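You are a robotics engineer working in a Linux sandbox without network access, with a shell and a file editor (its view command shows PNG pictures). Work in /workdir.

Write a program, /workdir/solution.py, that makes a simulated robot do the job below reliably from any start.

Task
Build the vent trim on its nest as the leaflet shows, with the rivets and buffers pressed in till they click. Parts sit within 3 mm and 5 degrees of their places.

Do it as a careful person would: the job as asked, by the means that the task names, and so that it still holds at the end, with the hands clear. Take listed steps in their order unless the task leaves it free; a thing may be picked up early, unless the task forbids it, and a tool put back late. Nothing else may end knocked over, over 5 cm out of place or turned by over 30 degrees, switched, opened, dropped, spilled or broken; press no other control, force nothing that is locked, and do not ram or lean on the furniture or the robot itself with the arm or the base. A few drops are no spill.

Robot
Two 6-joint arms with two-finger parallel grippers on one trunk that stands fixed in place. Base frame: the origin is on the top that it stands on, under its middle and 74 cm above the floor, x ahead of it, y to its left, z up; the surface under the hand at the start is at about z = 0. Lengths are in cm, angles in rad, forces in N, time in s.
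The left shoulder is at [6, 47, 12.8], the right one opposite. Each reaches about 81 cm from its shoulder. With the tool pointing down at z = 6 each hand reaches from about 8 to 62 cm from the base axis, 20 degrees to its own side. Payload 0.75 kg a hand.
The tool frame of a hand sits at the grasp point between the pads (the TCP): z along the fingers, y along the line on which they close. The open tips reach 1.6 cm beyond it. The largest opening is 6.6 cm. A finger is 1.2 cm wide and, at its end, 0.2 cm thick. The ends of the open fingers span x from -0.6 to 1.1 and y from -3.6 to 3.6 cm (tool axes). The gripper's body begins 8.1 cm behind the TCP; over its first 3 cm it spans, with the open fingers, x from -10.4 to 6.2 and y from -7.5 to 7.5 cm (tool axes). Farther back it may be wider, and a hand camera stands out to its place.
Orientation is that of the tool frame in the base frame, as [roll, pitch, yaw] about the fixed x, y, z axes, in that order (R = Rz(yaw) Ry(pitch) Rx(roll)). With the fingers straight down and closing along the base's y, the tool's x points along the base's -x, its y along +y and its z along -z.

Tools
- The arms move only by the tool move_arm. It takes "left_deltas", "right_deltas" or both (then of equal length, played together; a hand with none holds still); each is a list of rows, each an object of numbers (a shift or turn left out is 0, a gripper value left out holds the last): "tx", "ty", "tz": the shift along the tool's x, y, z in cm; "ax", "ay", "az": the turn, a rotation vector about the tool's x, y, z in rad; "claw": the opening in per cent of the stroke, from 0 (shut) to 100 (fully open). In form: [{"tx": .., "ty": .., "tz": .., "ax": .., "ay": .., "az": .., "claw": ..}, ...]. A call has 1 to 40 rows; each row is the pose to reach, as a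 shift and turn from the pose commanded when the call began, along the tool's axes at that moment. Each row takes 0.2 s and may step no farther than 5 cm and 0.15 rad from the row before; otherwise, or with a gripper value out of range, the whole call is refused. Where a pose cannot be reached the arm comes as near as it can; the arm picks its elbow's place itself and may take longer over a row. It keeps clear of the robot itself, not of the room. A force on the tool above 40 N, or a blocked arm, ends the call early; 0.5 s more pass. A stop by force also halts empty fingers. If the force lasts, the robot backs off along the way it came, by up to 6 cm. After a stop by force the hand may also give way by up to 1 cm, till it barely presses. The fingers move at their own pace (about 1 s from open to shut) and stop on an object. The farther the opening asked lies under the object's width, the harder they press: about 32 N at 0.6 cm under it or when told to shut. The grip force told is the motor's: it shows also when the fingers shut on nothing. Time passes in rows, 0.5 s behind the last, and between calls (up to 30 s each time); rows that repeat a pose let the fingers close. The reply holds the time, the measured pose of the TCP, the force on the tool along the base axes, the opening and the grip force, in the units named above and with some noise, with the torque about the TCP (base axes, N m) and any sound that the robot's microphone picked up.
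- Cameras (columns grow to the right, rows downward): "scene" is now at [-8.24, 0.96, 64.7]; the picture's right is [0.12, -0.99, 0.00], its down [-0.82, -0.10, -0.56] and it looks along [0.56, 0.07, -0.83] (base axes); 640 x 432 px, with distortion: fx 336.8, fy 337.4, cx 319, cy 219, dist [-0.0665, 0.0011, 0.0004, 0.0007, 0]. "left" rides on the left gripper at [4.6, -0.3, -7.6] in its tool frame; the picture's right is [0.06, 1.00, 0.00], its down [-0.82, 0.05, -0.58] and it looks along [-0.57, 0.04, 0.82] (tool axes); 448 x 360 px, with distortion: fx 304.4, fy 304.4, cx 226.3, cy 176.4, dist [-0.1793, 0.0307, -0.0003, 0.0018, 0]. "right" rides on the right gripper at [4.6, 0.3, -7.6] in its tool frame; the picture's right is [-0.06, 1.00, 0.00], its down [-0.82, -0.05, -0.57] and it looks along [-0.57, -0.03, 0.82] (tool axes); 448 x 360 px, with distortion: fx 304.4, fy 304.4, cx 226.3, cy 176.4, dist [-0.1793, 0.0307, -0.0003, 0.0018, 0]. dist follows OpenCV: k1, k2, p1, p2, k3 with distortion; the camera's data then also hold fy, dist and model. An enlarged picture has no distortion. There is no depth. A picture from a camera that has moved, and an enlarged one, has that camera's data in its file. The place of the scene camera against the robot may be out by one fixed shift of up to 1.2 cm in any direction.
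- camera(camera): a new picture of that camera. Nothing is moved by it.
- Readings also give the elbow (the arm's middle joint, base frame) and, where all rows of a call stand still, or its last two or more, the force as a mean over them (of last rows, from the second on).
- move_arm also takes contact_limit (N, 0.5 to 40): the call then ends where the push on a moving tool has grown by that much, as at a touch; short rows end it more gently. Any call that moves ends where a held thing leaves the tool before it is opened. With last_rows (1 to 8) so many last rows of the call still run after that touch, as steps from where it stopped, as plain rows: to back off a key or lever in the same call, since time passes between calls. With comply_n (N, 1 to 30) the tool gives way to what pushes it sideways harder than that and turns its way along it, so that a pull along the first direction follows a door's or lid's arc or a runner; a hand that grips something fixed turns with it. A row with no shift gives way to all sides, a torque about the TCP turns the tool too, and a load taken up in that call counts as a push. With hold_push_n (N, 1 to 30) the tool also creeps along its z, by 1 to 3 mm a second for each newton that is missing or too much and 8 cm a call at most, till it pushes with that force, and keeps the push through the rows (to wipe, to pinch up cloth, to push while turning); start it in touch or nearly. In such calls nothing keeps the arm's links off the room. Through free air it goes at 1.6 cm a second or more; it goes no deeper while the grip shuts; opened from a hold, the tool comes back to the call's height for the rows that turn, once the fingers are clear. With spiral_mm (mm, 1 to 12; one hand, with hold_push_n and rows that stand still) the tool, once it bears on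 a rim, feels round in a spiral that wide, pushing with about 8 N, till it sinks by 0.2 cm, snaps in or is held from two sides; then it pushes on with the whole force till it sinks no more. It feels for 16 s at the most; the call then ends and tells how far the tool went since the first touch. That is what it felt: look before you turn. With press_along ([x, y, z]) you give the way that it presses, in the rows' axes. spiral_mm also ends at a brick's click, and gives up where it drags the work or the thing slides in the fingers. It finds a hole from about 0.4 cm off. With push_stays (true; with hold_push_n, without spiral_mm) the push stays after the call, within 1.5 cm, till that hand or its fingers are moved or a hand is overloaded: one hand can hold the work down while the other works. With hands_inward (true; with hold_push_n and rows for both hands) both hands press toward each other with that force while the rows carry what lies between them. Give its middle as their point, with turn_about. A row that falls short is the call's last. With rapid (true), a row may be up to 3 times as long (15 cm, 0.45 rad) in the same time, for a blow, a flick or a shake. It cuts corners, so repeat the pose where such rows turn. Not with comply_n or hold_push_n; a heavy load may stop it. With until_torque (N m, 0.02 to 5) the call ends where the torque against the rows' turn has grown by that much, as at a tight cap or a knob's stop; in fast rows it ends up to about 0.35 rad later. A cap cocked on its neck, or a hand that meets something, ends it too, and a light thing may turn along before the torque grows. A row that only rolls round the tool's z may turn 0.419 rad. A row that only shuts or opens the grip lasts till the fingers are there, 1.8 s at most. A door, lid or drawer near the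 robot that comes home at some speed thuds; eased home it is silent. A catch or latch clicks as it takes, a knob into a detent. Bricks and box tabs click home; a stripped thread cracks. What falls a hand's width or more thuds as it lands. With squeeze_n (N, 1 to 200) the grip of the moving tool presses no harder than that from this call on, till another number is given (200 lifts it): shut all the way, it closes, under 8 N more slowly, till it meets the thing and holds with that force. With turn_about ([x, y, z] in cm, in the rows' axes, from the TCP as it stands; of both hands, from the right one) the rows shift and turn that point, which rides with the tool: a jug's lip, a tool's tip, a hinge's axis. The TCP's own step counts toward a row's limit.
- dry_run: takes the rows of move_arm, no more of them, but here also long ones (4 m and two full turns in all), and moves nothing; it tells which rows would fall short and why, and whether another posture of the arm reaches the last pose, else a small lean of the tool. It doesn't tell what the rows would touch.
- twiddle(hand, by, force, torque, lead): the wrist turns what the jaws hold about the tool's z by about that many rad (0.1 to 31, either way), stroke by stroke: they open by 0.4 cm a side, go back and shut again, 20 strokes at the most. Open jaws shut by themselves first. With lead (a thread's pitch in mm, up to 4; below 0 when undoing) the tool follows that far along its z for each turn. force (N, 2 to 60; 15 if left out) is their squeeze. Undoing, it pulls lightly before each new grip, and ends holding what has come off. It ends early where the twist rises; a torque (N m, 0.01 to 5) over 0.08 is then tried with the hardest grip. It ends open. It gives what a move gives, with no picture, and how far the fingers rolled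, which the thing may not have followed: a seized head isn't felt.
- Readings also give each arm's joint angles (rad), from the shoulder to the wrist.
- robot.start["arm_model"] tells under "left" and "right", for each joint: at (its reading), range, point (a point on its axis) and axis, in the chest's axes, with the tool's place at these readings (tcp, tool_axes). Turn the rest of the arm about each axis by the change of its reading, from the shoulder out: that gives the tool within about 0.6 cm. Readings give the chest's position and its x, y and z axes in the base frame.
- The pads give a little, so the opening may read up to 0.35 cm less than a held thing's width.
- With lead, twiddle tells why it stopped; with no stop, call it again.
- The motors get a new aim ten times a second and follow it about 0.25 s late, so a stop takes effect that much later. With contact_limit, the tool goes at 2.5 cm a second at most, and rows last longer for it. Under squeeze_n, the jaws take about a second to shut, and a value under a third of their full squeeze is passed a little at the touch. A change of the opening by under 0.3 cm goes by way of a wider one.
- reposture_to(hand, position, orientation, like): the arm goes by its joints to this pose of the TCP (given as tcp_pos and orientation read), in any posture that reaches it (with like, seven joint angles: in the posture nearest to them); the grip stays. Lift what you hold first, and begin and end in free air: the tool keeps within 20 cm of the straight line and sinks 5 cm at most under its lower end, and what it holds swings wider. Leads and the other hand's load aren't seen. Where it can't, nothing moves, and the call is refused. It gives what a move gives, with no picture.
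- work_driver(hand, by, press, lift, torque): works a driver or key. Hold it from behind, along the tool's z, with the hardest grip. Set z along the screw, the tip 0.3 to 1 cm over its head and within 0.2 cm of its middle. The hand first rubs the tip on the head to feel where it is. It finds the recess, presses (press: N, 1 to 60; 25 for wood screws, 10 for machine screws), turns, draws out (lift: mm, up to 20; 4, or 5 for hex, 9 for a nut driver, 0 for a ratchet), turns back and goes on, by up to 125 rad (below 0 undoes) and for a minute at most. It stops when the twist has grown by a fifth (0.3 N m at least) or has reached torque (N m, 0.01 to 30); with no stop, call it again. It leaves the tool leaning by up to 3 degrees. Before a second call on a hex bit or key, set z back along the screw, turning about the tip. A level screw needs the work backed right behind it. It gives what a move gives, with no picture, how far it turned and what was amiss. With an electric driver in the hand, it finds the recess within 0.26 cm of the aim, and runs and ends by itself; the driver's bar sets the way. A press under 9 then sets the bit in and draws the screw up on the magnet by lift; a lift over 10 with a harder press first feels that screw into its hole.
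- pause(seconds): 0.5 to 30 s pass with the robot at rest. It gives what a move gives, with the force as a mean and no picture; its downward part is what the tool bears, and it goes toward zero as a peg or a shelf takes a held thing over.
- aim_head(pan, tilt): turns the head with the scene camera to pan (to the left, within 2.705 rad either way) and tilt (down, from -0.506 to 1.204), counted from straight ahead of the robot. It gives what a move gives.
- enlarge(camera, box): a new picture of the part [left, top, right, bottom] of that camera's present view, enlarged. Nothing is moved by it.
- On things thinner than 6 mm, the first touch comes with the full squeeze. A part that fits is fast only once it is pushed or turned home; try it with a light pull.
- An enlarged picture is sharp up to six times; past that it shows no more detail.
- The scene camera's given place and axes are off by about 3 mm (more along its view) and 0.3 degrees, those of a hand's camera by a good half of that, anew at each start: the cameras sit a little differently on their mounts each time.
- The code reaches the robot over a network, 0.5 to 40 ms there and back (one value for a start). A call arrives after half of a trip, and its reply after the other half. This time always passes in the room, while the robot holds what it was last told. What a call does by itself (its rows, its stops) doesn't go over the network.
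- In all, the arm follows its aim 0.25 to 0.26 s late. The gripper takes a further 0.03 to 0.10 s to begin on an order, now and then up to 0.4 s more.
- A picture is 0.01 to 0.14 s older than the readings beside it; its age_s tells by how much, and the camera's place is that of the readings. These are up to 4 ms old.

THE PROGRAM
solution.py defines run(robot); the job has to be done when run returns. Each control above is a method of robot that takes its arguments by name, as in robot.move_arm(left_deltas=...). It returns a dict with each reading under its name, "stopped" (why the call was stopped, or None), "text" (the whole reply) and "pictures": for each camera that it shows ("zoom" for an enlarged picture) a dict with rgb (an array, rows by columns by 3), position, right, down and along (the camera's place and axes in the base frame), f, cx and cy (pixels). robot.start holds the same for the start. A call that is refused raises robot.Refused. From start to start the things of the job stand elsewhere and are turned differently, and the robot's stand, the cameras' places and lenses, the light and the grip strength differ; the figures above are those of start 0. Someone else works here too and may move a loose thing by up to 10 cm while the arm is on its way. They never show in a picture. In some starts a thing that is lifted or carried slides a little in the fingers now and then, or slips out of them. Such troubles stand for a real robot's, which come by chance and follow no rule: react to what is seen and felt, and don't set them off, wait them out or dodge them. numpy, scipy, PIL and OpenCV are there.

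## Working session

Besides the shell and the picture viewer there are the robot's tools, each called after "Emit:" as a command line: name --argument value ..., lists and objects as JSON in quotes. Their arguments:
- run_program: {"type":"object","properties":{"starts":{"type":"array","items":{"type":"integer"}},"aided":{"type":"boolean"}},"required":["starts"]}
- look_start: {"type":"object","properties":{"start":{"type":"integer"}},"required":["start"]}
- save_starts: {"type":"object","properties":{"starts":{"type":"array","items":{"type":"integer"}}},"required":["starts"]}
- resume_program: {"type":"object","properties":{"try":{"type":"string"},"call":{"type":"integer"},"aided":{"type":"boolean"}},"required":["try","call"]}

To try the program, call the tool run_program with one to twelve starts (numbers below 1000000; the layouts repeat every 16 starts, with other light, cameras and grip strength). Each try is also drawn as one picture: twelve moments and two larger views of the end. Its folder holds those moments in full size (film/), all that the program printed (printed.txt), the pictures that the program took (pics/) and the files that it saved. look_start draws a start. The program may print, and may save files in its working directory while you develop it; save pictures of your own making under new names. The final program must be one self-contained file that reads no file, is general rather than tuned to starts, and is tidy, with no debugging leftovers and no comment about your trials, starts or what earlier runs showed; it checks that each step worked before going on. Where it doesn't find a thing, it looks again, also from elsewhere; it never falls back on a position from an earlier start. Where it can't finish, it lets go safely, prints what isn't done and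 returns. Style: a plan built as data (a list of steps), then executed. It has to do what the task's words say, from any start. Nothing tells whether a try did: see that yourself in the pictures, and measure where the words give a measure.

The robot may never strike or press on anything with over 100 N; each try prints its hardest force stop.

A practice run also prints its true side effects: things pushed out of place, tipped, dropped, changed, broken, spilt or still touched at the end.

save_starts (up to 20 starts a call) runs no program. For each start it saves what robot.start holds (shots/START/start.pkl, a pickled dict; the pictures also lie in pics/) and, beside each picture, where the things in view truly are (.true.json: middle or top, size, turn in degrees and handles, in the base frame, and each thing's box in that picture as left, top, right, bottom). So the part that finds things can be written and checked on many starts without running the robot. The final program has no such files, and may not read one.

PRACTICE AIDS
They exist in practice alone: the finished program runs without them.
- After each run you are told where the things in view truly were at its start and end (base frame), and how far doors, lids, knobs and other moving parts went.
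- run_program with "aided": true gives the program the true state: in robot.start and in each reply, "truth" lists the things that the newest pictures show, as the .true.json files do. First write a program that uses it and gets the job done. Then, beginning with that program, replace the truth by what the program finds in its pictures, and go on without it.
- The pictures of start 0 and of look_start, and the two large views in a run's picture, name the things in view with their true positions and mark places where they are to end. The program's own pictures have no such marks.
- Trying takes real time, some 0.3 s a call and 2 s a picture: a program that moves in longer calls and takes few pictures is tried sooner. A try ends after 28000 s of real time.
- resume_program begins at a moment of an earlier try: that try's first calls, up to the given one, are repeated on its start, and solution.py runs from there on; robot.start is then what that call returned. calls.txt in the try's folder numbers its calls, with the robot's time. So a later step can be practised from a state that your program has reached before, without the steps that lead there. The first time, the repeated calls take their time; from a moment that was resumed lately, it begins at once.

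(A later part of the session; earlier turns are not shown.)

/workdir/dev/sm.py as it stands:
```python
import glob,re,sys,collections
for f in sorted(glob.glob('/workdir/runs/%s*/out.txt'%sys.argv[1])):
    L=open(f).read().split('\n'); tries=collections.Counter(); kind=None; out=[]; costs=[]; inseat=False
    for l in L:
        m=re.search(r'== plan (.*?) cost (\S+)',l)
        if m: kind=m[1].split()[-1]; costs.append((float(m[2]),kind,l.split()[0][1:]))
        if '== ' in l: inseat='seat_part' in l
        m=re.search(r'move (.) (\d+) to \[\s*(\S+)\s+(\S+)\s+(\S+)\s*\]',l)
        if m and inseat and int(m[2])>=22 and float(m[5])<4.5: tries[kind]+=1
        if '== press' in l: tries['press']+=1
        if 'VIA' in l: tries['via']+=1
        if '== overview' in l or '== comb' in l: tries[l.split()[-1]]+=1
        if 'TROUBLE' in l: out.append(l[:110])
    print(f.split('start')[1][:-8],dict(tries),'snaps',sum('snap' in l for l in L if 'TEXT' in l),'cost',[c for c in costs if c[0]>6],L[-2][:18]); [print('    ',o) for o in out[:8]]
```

Emit:
run_program --starts '[213,214,215,216,217,219,225,227]' --aided true

```text
start 213: the program ran to its end; ended at 1147 s after 749 calls; force stops 0; side effects: none; picture: runs/042_start213/film.png
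truly, at the start (base frame, cm): trim carrier middle [25.7, 35.9, 0.9], turned -85.0 degrees; red rim middle [48.5, 38.2, 0.6], turned -173.0 degrees; closing bar middle [12.8, -3.7, 0.6], turned -63.0 degrees; short vane middle [13.4, 8.9, 0.8], turned -112.0 degrees; long vane middle [60.1, -25.5, 0.8], turned -140.0 degrees; long vane middle [27.7, -21.8, 0.8], turned -83.0 degrees; short vane middle [31.1, -43.9, 0.8], turned -112.0 degrees; push rivet middle [32.8, -29.5, 0.5], turned -73.0 degrees; push rivet middle [23.6, -11.3, 0.5], turned -136.0 degrees; push rivet middle [15.8, -21.7, 0.5], turned 103.0 degrees; push rivet middle [18.9, -15.8, 0.5], turned -42.0 degrees; push rivet middle [48.9, -39.0, 0.5], turned 28.0 degrees; push rivet middle [48.6, -9.1, 0.5], turned -33.0 degrees; rubber buffer middle [50.7, 1.0, 0.8], turned -132.0 degrees; rubber buffer middle [29.2, -33.4, 1.2], turned 46.0 degrees; leaflet middle [61.0, 3.9, 13.3], turned -89.0 degrees
truly, at the end (base frame, cm): trim carrier middle [37.2, 1.0, 2.1], turned -90.0 degrees; red rim middle [35.8, 0.9, 3.0], turned -90.0 degrees; closing bar middle [40.9, 0.9, 3.0], turned -90.0 degrees; short vane middle [36.3, 7.0, 2.5], turned 90.0 degrees; long vane middle [35.9, -1.0, 2.5], turned 90.0 degrees; long vane middle [35.8, 3.0, 2.5], turned 90.0 degrees; short vane middle [36.4, -5.0, 2.5], turned 90.0 degrees; push rivet middle [41.0, -3.0, 2.8], turned 154.0 degrees; push rivet middle [40.4, -9.3, 2.8], turned -173.0 degrees; push rivet middle [30.8, -3.0, 2.8], turned 95.0 degrees; push rivet middle [40.4, 11.3, 2.8], turned 116.0 degrees; push rivet middle [30.8, 5.0, 2.8], turned 115.0 degrees; push rivet middle [41.0, 5.0, 2.8], turned 177.0 degrees; rubber buffer middle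 [43.6, 7.0, 2.5], turned -48.0 degrees; rubber buffer middle [43.6, -5.0, 2.5], turned 105.0 degrees; rivet holder middle [42.0, -29.0, 0.8], turned -90.0 degrees

start 214: the program ran to its end; ended at 1118 s after 760 calls; force stops 0; side effects: none; picture: runs/042_start214/film.png
truly, at the start (base frame, cm): trim carrier middle [25.0, 41.3, 0.9], turned -99.0 degrees; red rim middle [51.4, 41.8, 0.6], turned 12.0 degrees; closing bar middle [20.3, 15.0, 0.6], turned -87.0 degrees; short vane middle [5.9, -10.3, 0.8], turned -105.0 degrees; long vane middle [25.7, -39.8, 0.8], turned 116.0 degrees; long vane middle [8.5, -28.8, 0.8], turned 41.0 degrees; short vane middle [60.4, -32.9, 0.8], turned -9.0 degrees; push rivet middle [48.4, -2.5, 0.5], turned -138.0 degrees; push rivet middle [27.0, -17.4, 0.5], turned 84.0 degrees; push rivet middle [53.8, -33.3, 0.5], turned -85.0 degrees; push rivet middle [21.2, -27.0, 0.5], turned -128.0 degrees; push rivet middle [49.9, -40.9, 0.5], turned 128.0 degrees; push rivet middle [49.4, -18.7, 0.5], turned -148.0 degrees; rubber buffer middle [22.3, -3.6, 1.2], turned 141.0 degrees; rubber buffer middle [22.2, -20.1, 1.2], turned 110.0 degrees; rivet holder middle [42.0, -29.0, 0.8], turned -90.0 degrees
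truly, at the end (base frame, cm): trim carrier middle [37.2, 1.0, 2.1], turned -90.0 degrees; red rim middle [35.9, 1.0, 3.0], turned -90.0 degrees; closing bar middle [41.0, 1.0, 3.0], turned 90.0 degrees; short vane middle [36.4, 7.0, 2.5], turned -90.0 degrees; long vane middle [35.9, 3.0, 2.5], turned -90.0 degrees; long vane middle [35.9, -1.0, 2.5], turned 90.0 degrees; short vane middle [36.4, -5.1, 2.5], turned -90.0 degrees; push rivet middle [41.0, -3.0, 2.8], turned -154.0 degrees; push rivet middle [40.4, -9.3, 2.8], turned -154.0 degrees; push rivet middle [41.0, 5.0, 2.8], turned 94.0 degrees; push rivet middle [30.8, 5.0, 2.8], turned 92.0 degrees; push rivet middle [30.8, -3.0, 2.8], turned -154.0 degrees; push rivet middle [40.4, 11.3, 2.8], turned 169.0 degrees; rubber buffer middle [43.6, 7.0, 2.5], turned 156.0 degrees; rubber buffer middle [43.6, -5.0, 2.5], turned -38.0 degrees; rivet holder middle [42.0, -29.0, 0.8], turned -90.0 degrees

start 215: the program ran to its end; ended at 1179 s after 815 calls; force stops 0; side effects: none; picture: runs/042_start215/film.png
truly, at the start (base frame, cm): trim carrier middle [11.9, 24.7, 0.9], turned 76.0 degrees; red rim middle [50.9, 51.3, 0.6], turned -97.0 degrees; closing bar middle [49.9, 9.7, 0.6], turned 74.0 degrees; short vane middle [9.5, -6.1, 0.8], turned 173.0 degrees; long vane middle [28.2, -32.1, 0.8], turned 118.0 degrees; long vane middle [28.4, -20.0, 0.8], turned -39.0 degrees; short vane middle [12.1, 4.3, 0.8], turned -84.0 degrees; push rivet middle [36.6, -36.0, 0.5], turned -13.0 degrees; push rivet middle [11.5, -27.0, 0.5], turned 76.0 degrees; push rivet middle [67.2, -21.8, 0.5], turned -109.0 degrees; push rivet middle [46.0, -38.3, 0.5], turned -87.0 degrees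; push rivet middle [52.6, -12.8, 0.5], turned -168.0 degrees; push rivet middle [14.0, -12.8, 0.5], turned -156.0 degrees; rubber buffer middle [53.5, -1.7, 1.2], turned -176.0 degrees; rubber buffer middle [53.8, -33.0, 1.2], turned -49.0 degrees; rivet holder middle [42.0, -19.0, 0.8], turned -90.0 degrees
truly, at the end (base frame, cm): trim carrier middle [37.2, 11.0, 2.1], turned -90.0 degrees; red rim middle [35.8, 10.9, 3.0], turned -90.0 degrees; closing bar middle [41.0, 10.9, 3.0], turned 90.0 degrees; short vane middle [36.3, 4.9, 2.5], turned -90.0 degrees; long vane middle [35.8, 9.0, 2.5], turned -90.0 degrees; long vane middle [35.8, 12.9, 2.5], turned 90.0 degrees; short vane middle [36.4, 16.9, 2.5], turned -90.0 degrees; push rivet middle [30.8, 7.0, 2.8], turned -176.0 degrees; push rivet middle [30.8, 15.0, 2.8], turned -154.0 degrees; push rivet middle [41.0, 15.0, 2.8], turned 125.0 degrees; push rivet middle [40.4, 21.3, 2.8], turned -16.0 degrees; push rivet middle [41.0, 7.0, 2.8], turned -168.0 degrees; push rivet middle [40.4, 0.7, 2.8], turned -179.0 degrees; rubber buffer middle [43.6, 16.9, 2.5], turned 131.0 degrees; rubber buffer middle [43.6, 4.9, 2.5], turned 23.0 degrees; rivet holder middle [42.0, -19.0, 0.8], turned -90.0 degrees

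start 216: the program ran to its end; ended at 1071 s after 738 calls; force stops 0; side effects: none; picture: runs/042_start216/film.png
truly, at the start (base frame, cm): trim carrier middle [15.9, 30.0, 0.9], turned -166.0 degrees; red rim middle [41.6, 19.4, 0.6], turned -100.0 degrees; closing bar middle [23.7, -14.0, 0.6], turned -101.0 degrees; short vane middle [46.0, -25.3, 0.8], turned 80.0 degrees; long vane middle [23.3, -53.0, 0.8], turned 75.0 degrees; long vane middle [8.7, -21.9, 0.8], turned -87.0 degrees; short vane middle [15.0, -5.1, 0.8], turned -143.0 degrees; push rivet middle [53.6, -41.4, 0.5], turned -19.0 degrees; push rivet middle [35.4, -28.7, 0.5], turned 21.0 degrees; push rivet middle [25.0, -32.3, 0.5], turned -116.0 degrees; push rivet middle [33.1, -47.5, 0.5], turned -39.0 degrees; push rivet middle [49.6, -17.0, 0.5], turned 127.0 degrees; push rivet middle [23.2, -39.3, 0.5], turned -5.0 degrees; rubber buffer middle [44.1, -57.7, 1.2], turned -84.0 degrees; rubber buffer middle [39.3, -53.7, 0.7], turned 173.0 degrees; rivet holder middle [43.6, -39.6, 0.8], turned -92.0 degrees
truly, at the end (base frame, cm): trim carrier middle [37.2, -9.0, 2.1], turned -90.0 degrees; red rim middle [35.9, -9.0, 3.0], turned -90.0 degrees; closing bar middle [41.0, -9.0, 3.0], turned 90.0 degrees; short vane middle [36.3, -15.1, 2.5], turned -90.0 degrees; long vane middle [35.8, -11.1, 2.5], turned -90.0 degrees; long vane middle [35.8, -7.1, 2.5], turned 90.0 degrees; short vane middle [36.3, -3.1, 2.5], turned -90.0 degrees; push rivet middle [40.4, -19.3, 2.8], turned -145.0 degrees; push rivet middle [30.8, -13.0, 2.8], turned -154.0 degrees; push rivet middle [40.4, 1.3, 2.8], turned 92.0 degrees; push rivet middle [30.8, -5.0, 2.8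], turned 99.0 degrees; push rivet middle [41.0, -13.0, 2.8], turned -168.0 degrees; push rivet middle [41.0, -5.0, 2.8], turned -153.0 degrees; rubber buffer middle [43.6, -15.0, 2.5], turned -7.0 degrees; rubber buffer middle [43.6, -3.0, 2.5], turned 176.0 degrees; rivet holder middle [43.6, -39.6, 0.8], turned -92.0 degrees

start 217: the program ran to its end; ended at 1072 s after 740 calls; force stops 0; side effects: none; picture: runs/042_start217/film.png
truly, at the start (base frame, cm): trim carrier middle [22.5, 30.0, 0.9], turned -95.0 degrees; red rim middle [45.1, 34.0, 0.6], turned 86.0 degrees; closing bar middle [9.3, -12.4, 0.6], turned 166.0 degrees; short vane middle [55.2, -34.4, 0.8], turned 47.0 degrees; long vane middle [40.1, -50.9, 0.8], turned 96.0 degrees; long vane middle [13.4, -28.6, 0.8], turned -100.0 degrees; short vane middle [26.7, -29.5, 0.8], turned -56.0 degrees; push rivet middle [32.0, -39.8, 0.5], turned -143.0 degrees; push rivet middle [24.1, -36.2, 0.5], turned 31.0 degrees; push rivet middle [35.3, -33.7, 0.5], turned 114.0 degrees; push rivet middle [30.1, -22.7, 0.5], turned 155.0 degrees; push rivet middle [25.1, -5.6, 0.5], turned 48.0 degrees; push rivet middle [47.4, -15.2, 0.5], turned 66.0 degrees; rubber buffer middle [18.2, -38.5, 1.2], turned 132.0 degrees; rubber buffer middle [22.9, -15.1, 1.2], turned 101.0 degrees; rivet holder middle [42.0, -34.0, 0.8], turned -90.0 degrees
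truly, at the end (base frame, cm): trim carrier middle [37.2, -4.0, 2.1], turned -90.0 degrees; red rim middle [35.8, -4.0, 3.0], turned -90.0 degrees; closing bar middle [41.0, -4.1, 3.0], turned -90.0 degrees; short vane middle [36.3, -10.0, 2.5], turned 90.0 degrees; long vane middle [35.8, -2.0, 2.5], turned -90.0 degrees; long vane middle [35.8, -6.0, 2.5], turned 90.0 degrees; short vane middle [36.3, 2.0, 2.5], turned 90.0 degrees; push rivet middle [30.8, -8.0, 2.8], turned 76.0 degrees; push rivet middle [30.8, 0.0, 2.8], turned 115.0 degrees; push rivet middle [41.0, -8.0, 2.8], turned -154.0 degrees; push rivet middle [40.4, -14.3, 2.8], turned 178.0 degrees; push rivet middle [41.0, 0.0, 2.8], turned -146.0 degrees; push rivet middle [40.4, 6.3, 2.8], turned 101.0 degrees; rubber buffer middle [43.6, 2.0, 2.5], turned -123.0 degrees; rubber buffer middle [43.6, -10.0, 2.5], turned 131.0 degrees; rivet holder middle [42.0, -34.0, 0.8], turned -90.0 degrees

start 219: the program ran to its end; ended at 1286 s after 856 calls; force stops 0; side effects: none; picture: runs/042_start219/film.png
truly, at the start (base frame, cm): trim carrier middle [25.1, 37.0, 0.9], turned 115.0 degrees; red rim middle [47.4, 39.5, 0.6], turned 96.0 degrees; closing bar middle [19.0, 10.1, 0.6], turned -111.0 degrees; short vane middle [33.5, -23.1, 0.8], turned 180.0 degrees; long vane middle [27.1, -39.7, 0.8], turned 141.0 degrees; long vane middle [26.2, -23.0, 0.8], turned -47.0 degrees; short vane middle [17.5, -7.3, 0.8], turned -24.0 degrees; push rivet middle [13.7, -17.1, 0.5], turned -50.0 degrees; push rivet middle [8.7, -30.2, 0.5], turned 97.0 degrees; push rivet middle [49.2, -16.6, 0.5], turned 49.0 degrees; push rivet middle [44.0, -19.0, 0.5], turned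 -84.0 degrees; push rivet middle [23.4, -9.1, 0.5], turned -2.0 degrees; push rivet middle [50.2, -22.1, 0.5], turned 10.0 degrees; rubber buffer middle [32.6, -30.6, 1.2], turned -7.0 degrees; rubber buffer middle [39.7, -41.3, 1.2], turned -77.0 degrees; rivet holder middle [42.0, -29.0, 0.8], turned -90.0 degrees
truly, at the end (base frame, cm): trim carrier middle [37.2, 1.0, 2.1], turned -90.0 degrees; red rim middle [35.9, 1.0, 3.0], turned -90.0 degrees; closing bar middle [41.0, 1.0, 3.0], turned 90.0 degrees; short vane middle [36.4, -5.0, 2.5], turned -90.0 degrees; long vane middle [35.9, -1.0, 2.5], turned -90.0 degrees; long vane middle [35.9, 3.0, 2.5], turned 90.0 degrees; short vane middle [36.4, 7.0, 2.5], turned 90.0 degrees; push rivet middle [30.8, -3.0, 2.8], turned -158.0 degrees; push rivet middle [40.4, -9.3, 2.8], turned -179.0 degrees; push rivet middle [40.4, 11.3, 2.8], turned 12.0 degrees; push rivet middle [41.0, 5.0, 2.8], turned -127.0 degrees; push rivet middle [30.8, 5.0, 2.8], turned 93.0 degrees; push rivet middle [41.0, -3.0, 2.8], turned -176.0 degrees; rubber buffer middle [43.6, -5.0, 2.5], turned 59.0 degrees; rubber buffer middle [43.6, 7.0, 2.5], turned 44.0 degrees; rivet holder middle [42.0, -29.0, 0.8], turned -90.0 degrees
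short vane in an outer pocket: the short vane is not where it should be
short vane in an outer pocket: the short vane is not where it should be

start 225: the program ran to its end; ended at 1148 s after 782 calls; force stops 0; side effects: none; picture: runs/042_start225/film.png
truly, at the start (base frame, cm): trim carrier middle [25.5, 36.6, 0.9], turned 112.0 degrees; red rim middle [50.7, 27.8, 0.6], turned -108.0 degrees; closing bar middle [16.9, 10.4, 0.6], turned 37.0 degrees; short vane middle [12.0, -2.8, 0.8], turned 172.0 degrees; long vane middle [52.1, -42.6, 0.8], turned -96.0 degrees; long vane middle [11.6, -23.6, 0.8], turned 102.0 degrees; short vane middle [7.4, -30.5, 0.8], turned 105.0 degrees; push rivet middle [25.9, -20.5, 0.5], turned -84.0 degrees; push rivet middle [22.9, -12.1, 0.5], turned -162.0 degrees; push rivet middle [32.4, -25.0, 0.5], turned -166.0 degrees; push rivet middle [42.6, -21.7, 0.5], turned 175.0 degrees; push rivet middle [51.2, 8.1, 0.5], turned -154.0 degrees; push rivet middle [30.9, -33.4, 0.5], turned 134.0 degrees; rubber buffer middle [31.4, -38.3, 1.2], turned -82.0 degrees; rubber buffer middle [37.4, -40.5, 1.2], turned -30.0 degrees; rivet holder middle [46.3, -25.3, 0.8], turned -106.0 degrees
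truly, at the end (base frame, cm): trim carrier middle [37.2, 1.0, 2.1], turned -90.0 degrees; red rim middle [35.9, 1.0, 3.0], turned -90.0 degrees; closing bar middle [40.9, 0.9, 3.0], turned -90.0 degrees; short vane middle [36.4, 7.0, 2.5], turned -90.0 degrees; long vane middle [35.8, -1.0, 2.5], turned -90.0 degrees; long vane middle [35.9, 3.0, 2.5], turned -90.0 degrees; short vane middle [36.3, -5.0, 2.5], turned -90.0 degrees; push rivet middle [41.0, 5.0, 2.8], turned 170.0 degrees; push rivet middle [30.8, 5.0, 2.8], turned 95.0 degrees; push rivet middle [40.4, -9.3, 2.8], turned -176.0 degrees; push rivet middle [41.0, -3.0, 2.8], turned -170.0 degrees; push rivet middle [40.4, 11.3, 2.8], turned -4.0 degrees; push rivet middle [30.8, -3.0, 2.8], turned 126.0 degrees; rubber buffer middle [43.6, 7.0, 2.5], turned 25.0 degrees; rubber buffer middle [43.6, -5.0, 2.5], turned 61.0 degrees; rivet holder middle [46.3, -25.3, 0.8], turned -106.0 degrees
carrier on the nest's pins: stopped in row 8 (left hand): the held thing left the tool; the commanded pose is now the measured one

start 227: the program ran to its end; ended at 1098 s after 755 calls; force stops 0; side effects: none; picture: runs/042_start227/film.png
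truly, at the start (base frame, cm): trim carrier middle [26.7, 42.3, 0.9], turned -75.0 degrees; red rim middle [52.5, 33.8, 0.6], turned -115.0 degrees; closing bar middle [21.1, 7.8, 0.6], turned -94.0 degrees; short vane middle [29.3, -23.8, 0.8], turned -156.0 degrees; long vane middle [27.8, -37.4, 0.8], turned 44.0 degrees; long vane middle [51.1, 1.5, 0.8], turned -12.0 degrees; short vane middle [39.1, -48.1, 0.8], turned -117.0 degrees; push rivet middle [9.7, -23.2, 0.5], turned 156.0 degrees; push rivet middle [56.9, -31.8, 0.5], turned -112.0 degrees; push rivet middle [27.2, -16.5, 0.5], turned -113.0 degrees; push rivet middle [9.9, -18.0, 0.5], turned 136.0 degrees; push rivet middle [38.1, -21.6, 0.5], turned -37.0 degrees; push rivet middle [20.3, -10.8, 0.5], turned 30.0 degrees; rubber buffer middle [11.7, -11.9, 1.2], turned -167.0 degrees; rubber buffer middle [17.7, -17.5, 1.2], turned -158.0 degrees; rivet holder middle [41.7, -28.2, 0.8], turned -103.0 degrees
truly, at the end (base frame, cm): trim carrier middle [37.2, 1.0, 2.1], turned -90.0 degrees; red rim middle [35.8, 0.9, 3.0], turned -90.0 degrees; closing bar middle [40.9, 1.0, 3.0], turned 90.0 degrees; short vane middle [36.3, 7.0, 2.5], turned -90.0 degrees; long vane middle [35.9, 3.0, 2.5], turned -90.0 degrees; long vane middle [35.8, -1.0, 2.5], turned -90.0 degrees; short vane middle [36.3, -5.0, 2.5], turned 90.0 degrees; push rivet middle [30.8, -3.0, 2.8], turned -165.0 degrees; push rivet middle [40.4, 11.3, 2.8], turned 163.0 degrees; push rivet middle [30.8, 5.0, 2.8], turned 100.0 degrees; push rivet middle [40.4, -9.3, 2.8], turned -167.0 degrees; push rivet middle [41.0, -3.0, 2.8], turned -155.0 degrees; push rivet middle [41.0, 5.0, 2.8], turned -156.0 degrees; rubber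 buffer middle [43.6, 7.0, 2.5], turned -65.0 degrees; rubber buffer middle [43.6, -5.0, 2.5], turned -145.0 degrees; rivet holder middle [41.7, -28.2, 0.8], turned -103.0 degrees
```

```bash
cd /workdir/dev; python3 sm.py 042; grep -B2 -A9 TROUBLE ../runs/042_start219/out.txt | grep "TROUBLE\|examined\|ADOPT\|plan\|MAKE" | cut -c1-150; grep "== plan" ../runs/042_start219/out.txt | cut -c1-150 | head -9
```

```text
213 {'carrier': 1, 'vane': 4, 'rim': 1, 'bar': 1, 'rivet': 6, 'press': 8, 'buffer': 2, 'via': 1} snaps 8 cost [] [749 1147/2008] EN
214 {'carrier': 1, 'vane': 4, 'rim': 1, 'bar': 1, 'rivet': 6, 'press': 8, 'via': 1, 'buffer': 2} snaps 8 cost [] [760 1118/1980] EN
215 {'carrier': 1, 'via': 3, 'vane': 4, 'rim': 1, 'bar': 1, 'rivet': 6, 'press': 8, 'buffer': 2} snaps 8 cost [] [815 1179/2022] EN
216 {'carrier': 1, 'vane': 4, 'rim': 1, 'bar': 1, 'rivet': 6, 'press': 8, 'via': 1, 'buffer': 2} snaps 8 cost [] [738 1072/1899] EN
217 {'carrier': 1, 'vane': 4, 'rim': 1, 'bar': 1, 'rivet': 6, 'press': 8, 'via': 2, 'buffer': 2} snaps 8 cost [] [740 1072/1913] EN
219 {'carrier': 1, 'vane': 5, 'rim': 1, 'bar': 1, 'rivet': 6, 'press': 8, 'via': 2, 'overview': 1, 'buffer': 2} snaps 8 cost [] [856 1286/2209] EN
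     [296 505/915] TROUBLE the short vane is not where it should be
     [304 542/979] TROUBLE the short vane is not where it should be
225 {'carrier': 1, 'vane': 4, 'rim': 1, 'bar': 1, 'rivet': 6, 'press': 8, 'via': 1, 'buffer': 2} snaps 8 cost [] [782 1148/1988] EN
     [143 269/544] TROUBLE stopped in row 8 (left hand): the held thing left the tool; the commanded pose is now th
227 {'carrier': 1, 'vane': 4, 'rim': 1, 'bar': 1, 'rivet': 6, 'press': 8, 'via': 1, 'buffer': 2} snaps 8 cost [] [755 1098/1962] EN
[296 505/915]   examined short vane 0.49 [36.32 -4.27  1.77] tilt 2.5 yaw -89.7 | err [-0.05  0.72  0.01] tilt 0
[296 505/915] TROUBLE the short vane is not where it should be
[300 511/956]   ADOPT short vane ['r', 's'] 0.71 [36.18 -4.34  1.72] tilt 4.0 yaw 89.7 | err [-0.22  0.71 -0.04] tilt 0
[300 511/956]   MAKE_OUT short vane [36.32 -4.27  1.2 ] 4.0 found
[300 511/956] == plan short vane cost 0.6 right w 1.4 lean 5 at [36.18 -4.34  1.72] tilt 4.0 yaw 89.7 
[304 542/979]   examined short vane 0.47 [36.18 -4.34  1.72] tilt 4.0 yaw 89.7 | err [-0.22  0.71 -0.04] tilt 0
[304 542/979] TROUBLE the short vane is not where it should be
[308 546/992]   ADOPT short vane ['r', 's'] 0.77 [36.21 -4.33  1.72] tilt 4.0 yaw 89.7 | err [-0.19  0.72 -0.04] tilt 0
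[308 546/992]   MAKE_OUT short vane [36.18 -4.34  1.2 ] 4.0 found
[308 546/992] == plan short vane cost 2.6 right w 1.4 lean -5 at [36.21 -4.33  1.72] tilt 4.0 yaw 89.7 
[125 245/530] == plan carrier cost 0.8 left w 2.3 lean -5 at [24.87 37.77 -0.  ] tilt 0.0 yaw 114.6 
[161 299/607] == plan long vane cost 0.7 right w 1.4 lean 10 at [ 25.91 -22.24   0.  ] tilt 0.0 yaw 132.8 
[194 348/676] == plan long vane cost 0.6 right w 1.4 lean 5 at [ 26.85 -38.97  -0.01] tilt 0.0 yaw 140.8 
[225 394/751] == plan short vane cost 0.6 left w 1.4 lean 5 at [17.28 -6.53  0.  ] tilt 0.0 yaw 155.7 
[260 451/836] == plan short vane cost 0.5 right w 1.4 lean 5 at [ 33.21 -22.41   0.01] tilt 0.0 yaw 179.7 
[300 511/956] == plan short vane cost 0.6 right w 1.4 lean 5 at [36.18 -4.34  1.72] tilt 4.0 yaw 89.7 
[308 546/992] == plan short vane cost 2.6 right w 1.4 lean -5 at [36.21 -4.33  1.72] tilt 4.0 yaw 89.7 
[342 596/1066] == plan rim cost 0.8 left w 1.6 lean -5 at [47.14 40.27  0.  ] tilt 0.0 yaw 96.5 
[379 650/1154] == plan closing bar cost 0.9 left w 1.6 lean 10 at [18.85 10.81  0.  ] tilt 0.0 yaw 159.1 
```

```bash
cd /workdir/dev; sed -n 1,45p src/a_base.py; sed -n 1,58p src/f_arm.py; sed -n 70,130p src/h_routes.py; python3 build.py; grep -n -i "start\b\|trial\|run \|earlier\|debug\|open(\|truth" ../solution.py | cut -c1-140
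```

```text
"""Builds the vent trim on its nest.

Parts are found and followed by fitting their outlines to the pictures. One Kalman filter
holds their poses together with the errors of the arms and cameras, so every picture also
calibrates the robot. Lengths are in cm, angles in rad and forces in N; a pose is a 4x4 matrix.
"""
from collections import namedtuple
from contextlib import suppress
from functools import cached_property, lru_cache, partial
from itertools import product

import cv2
import numpy as np
from scipy import fft, ndimage
from scipy.linalg import block_diag
from scipy.spatial import ConvexHull, cKDTree
from scipy.spatial.distance import cdist

# ------------------------------------------------------------------ poses

X, Y, Z = range(3)
UP = np.array([0.0, 0.0, 1.0])


def shift(x=0.0, y=0.0, z=0.0):
    pose = np.tile(np.eye(4), np.broadcast(x, y, z).shape + (1, 1))
    pose[..., X, 3], pose[..., Y, 3], pose[..., Z, 3] = x, y, z
    return pose


def turn(axis, angle):
    pose = np.tile(np.eye(4), np.shape(angle) + (1, 1))
    i, j = (axis + 1) % 3, (axis + 2) % 3
    pose[..., i, i] = pose[..., j, j] = np.cos(angle)
    pose[..., j, i], pose[..., i, j] = np.sin(angle), -np.sin(angle)
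    return pose


def from_twist(twist):
    """The pose for a shift and a rotation vector, given as six numbers."""
    pose = np.eye(4)
    pose[:3, :3], pose[:3, 3] = cv2.Rodrigues(np.array(twist[3:], float))[0], twist[:3]
    return pose


# ------------------------------------------------------------------ moving an arm

STROKE = 6.6
CAMERA_AT = {"left": (4.647, -0.278, -7.605), "right": (4.647, 0.278, -7.605)}
FLEX = [0.02] * 3 + [0.001] * 3
COMPLIANCE = np.array([3.0, 2.85, 3.0, 9.0, 7.5, 9.0]) / 1e5      # rad per N cm
FRICTION = np.array([5.0, 2.6, 6.0, 1.6, 2.0, 4.5]) / 1e3         # lag of each joint, in rad
FRICTION_BY_LOAD = np.array([0, 1.35, 0, 0, 0, 0]) / 1e5          # more lag, in rad per N cm


class Trouble(Exception):
    """A step did not go as planned."""


def gravity_torque(side, joints):
    """The torque that the arm's own weight puts on each joint, in N cm."""
    frames = joint_frames(side, joints)
    shoulder, elbow, wrist, tool = (frames[i][:3, 3] for i in (1, 2, 3, 5))
    centres = np.array([(shoulder + 2 * elbow) / 3, (elbow + wrist) / 2, (wrist + tool) / 2])
    return np.array([np.cross(centres[first:] - frame[:3, 3], -7.85 * UP).sum(0) @ frame[:3, axis]
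                     for frame, axis, first in zip(frames, JOINT_AXES, (0, 0, 1, 2, 2, 2))])


def moved_balls(pose, balls):
    centres = apply(pose, balls[:, :3])
    return np.concatenate([centres, np.broadcast_to(balls[:, 3:], centres.shape[:-1] + (1,))], -1)


class Arm:
    """An arm as a frame: pose() is where its tool truly is, which the readings only come near."""

    def __init__(self, cell, side):
        self.cell, self.belief, self.side = cell, cell.belief, side
        self.zeros = self.belief.add([0.025, 0.012, 0.012, 0.06, 0.06, 0.06])
        self.base = self.belief.add([0.7, 0.7, 0.25, 0.005, 0.005])
        self.flex = self.belief.add(FLEX)
        self.mount = self.belief.add([0.2] * 3 + [0.004] * 3)
        tool, lens = self.told_pose(cell.robot.start), cell.lenses[side].read_pose
        self.offset = shift(*(lens[:3, 3] - apply(tool, CAMERA_AT[side])[0]))       # of pictures against readings
        self.camera_seat = between(self.offset @ tool, lens)
        self.read(cell.robot.start)
        self.friction, self.sag = FRICTION.copy(), np.zeros(6)      # both are refined with every move
        self.command = self.aim(self.joints)
        self.held, self.held_width = None, 0.0

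    def told_pose(self, reply):
        roll, pitch, yaw = reply[self.side + "_orientation"]
        return shift(*reply[self.side + "_tcp_pos"]) @ turn(Z, yaw) @ turn(Y, pitch) @ turn(X, roll)

    def read(self, reply):
        self.joints = joints_for(self.side, self.offset @ self.told_pose(reply))
        self.width, self.posture = reply[self.side + "_width"], list(reply[self.side + "_joint angles"])

    def unknowns(self):
        return [*self.zeros, *self.base, *self.flex]

    def footing(self):
        """How the whole arm is shifted and tilted on its stand."""
            effort = np.r_[0, np.cumsum(np.max([length(steps[:, :3]) / 3.6, length(steps[:, 3:]) / 0.125,
                                                np.abs(np.diff(joints, axis=0)).max(1) / 0.2], 0))]
            shares = np.interp(ease(int(effort[-1]) + 1) * effort[-1], effort, share[:, 0])
            return tip_pose(np.transpose([np.interp(shares, share[:, 0], column) for column in numbers.T]))
    raise Trouble("there is no clear route")


def travel(arm, goal, opening=None):
    arm.synchronise()
    if opening is not None and opening < arm.width - 1:
        arm.grip(opening)
    arm.follow(route(arm, goal, max(arm.width, opening or 0)), opening=opening)


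def park(arm):
    """Takes the hand up beside the work, from where its camera still sees the nest."""
    nest = arm.cell.known(NEST)[0].pose()
    y = np.clip(SHOULDER[arm.side][Y], nest[Y, 3] - BENCH[X] + 18, None)
    goal = tip_pose([27, y, 24, heading(nest[:3, 3] - [27, y, 0]), 0, -0.25])
    if length(to_twist(between(arm.tip(), goal))) > 2:
        travel(arm, goal, None if arm.held else STROKE)


def park_both(cell):
    """An arm that finds its way barred tries again once the other has gone."""
    for arm in 2 * list(cell.arms.values()):
        with suppress(Trouble):
            park(arm)


def viewpoints(arm, point, distance):
    """Clear fingertip poses from which the hand's camera looks at a point."""
    turns = tip_pose([(0, 0, 0, yaw, sideways, lean) for yaw in np.arange(12) * np.pi / 6
                      for sideways in (-0.35, 0, 0.35) for lean in (-0.3, 0.1, 0.5)])
    aim = between(TIP, arm.camera_seat) @ [0, -0.2 * distance, distance, 1]
    tips = shift(*(point - (turns @ aim)[:, :3]).T) @ turns
    tips = tips[strain(arm, tips) < 0.6]
    gap = arm.cell.clearance(arm, [arm.cell.other(arm)])
    return tips[gaps_at(arm, gap, tips, STROKE) > 3.3] if len(tips) else tips


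def face(cell, point, distance):
    """Has a hand's camera look at a point, across the scene camera's view and without blocking that."""
    scene, options = cell.outlook("scene").pose()[:3, 3], []
    inwards = [(body.shape, np.linalg.inv(body.pose())) for body in cell.bodies
               if body.kind in FIXTURES or body in cell.fitted and not body.kind.round]
    for arm in cell.arms.values():
        for tip in viewpoints(arm, point, distance):
            tool, joints = tip @ np.linalg.inv(TIP), arm.joints_at(tip)
            eye, spot = (tool @ arm.camera_seat)[:3, 3], point + 1.5 * np.r_[np.eye(3), -np.eye(3)[:2]]
            balls = np.r_[arm.link_balls(joints), moved_balls(tool, np.r_[HAND_BALLS, finger_balls(STROKE)])]
            blocked = sum(shape.hides(apply(inward, spot), apply(inward, eye)[0]) for shape, inward in inwards)
            cost = (4 * blocked.mean() + 2 * behind(balls, spot, scene).mean() + 0.1 * length(joints - arm.joints)
                    + (unit(eye - point) @ unit(scene - point)) ** 2 + min(cell.doubt(point), 1) * cell.random.random())
            options.append((cost, arm, tip))
    if not options:
        raise Trouble("no hand can look there")
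    _, arm, tip = min(options, key=lambda option: option[0])
    park(cell.other(arm))
    travel(arm, tip, STROKE)
    return arm
2149 lines
130:def edge_samples(start, end, face_a, face_b):
132:    start, end = np.array(start, float), np.array(end, float)
133:    count = max(1, round(length(end - start) / EDGE_STEP))
134:    rows = np.tile([start, unit(end - start), face_a, face_b], (count, 1, 1))
135:    rows[:, 0] += (end - start) * ((np.arange(count) + 0.5) / count)[:, None]
232:            for start, end in sides_of(polygon, 0.0):
233:                edges += self.wall_edges(start, end) + self.wall_edges(end, start)
239:    def wall_edges(self, start, end):
240:        normal = unit(np.cross(end - start, UP))
241:        top = edge_samples(start, end, normal, UP)
243:        foot = edge_samples(start, end, normal, -UP)[(inner > 0) & (outer == 0)]
264:    """Convex solids, each given by its corners, with lines (start, end, normal) drawn on them."""
270:        edges = [edge_samples(start, end, normal, normal) for start, end, normal in lines]
355:                  lines=[(start, end, UP) for start, end in stripe])
853:        tool, lens = self.told_pose(cell.robot.start), cell.lenses[side].read_pose
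856:        self.read(cell.robot.start)
964:def straight(start, end, step, turn_step, eased=False):
965:    """Poses from start (left out) to end."""
966:    twist = to_twist(between(start, end))
969:    return np.array([start @ from_twist(twist * share) for share in shares])
1072:        self.lenses = {camera: Picture(data) for camera, data in robot.start["pictures"].items()}
1272:    start, end = tip_numbers(arm.tip()), tip_numbers(goal)
1274:    turned = np.unwrap(np.r_[start[3], tip_numbers(by_joints)[:, 3]])[-1]
1277:    ends = np.minimum(gaps_at(arm, gap, tip_pose([start, end]), opening) - 0.15, 1.2)
1286:        numbers = start + share * (end - start) + 4 * share * (1 - share) * (bends[0] + share * (bends[1] - bends[0]))
```

```bash
cd /workdir; cp solution.py dev/final_043.py; md5sum solution.py; tail -15 solution.py; python3 -c "print([s%16 for s in (1008,2001,3010,4003,5012,6005,7014,8007)])"
```

```text
dd2e965ea44c6df5fb61f776a2cf720b  solution.py
            break
    park_both(cell)


def run(robot):
    cell, done = Cell(robot), 0
    try:
        survey(cell)
        while done < len(PLAN) and carry_out(cell, PLAN[done]):
            done += 1
        withdraw(cell)
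    except Trouble as trouble:
        print(trouble)
    for step in PLAN[done:]:
        print("Not done:", step.what)
[0, 1, 2, 3, 4, 5, 6, 7]
```

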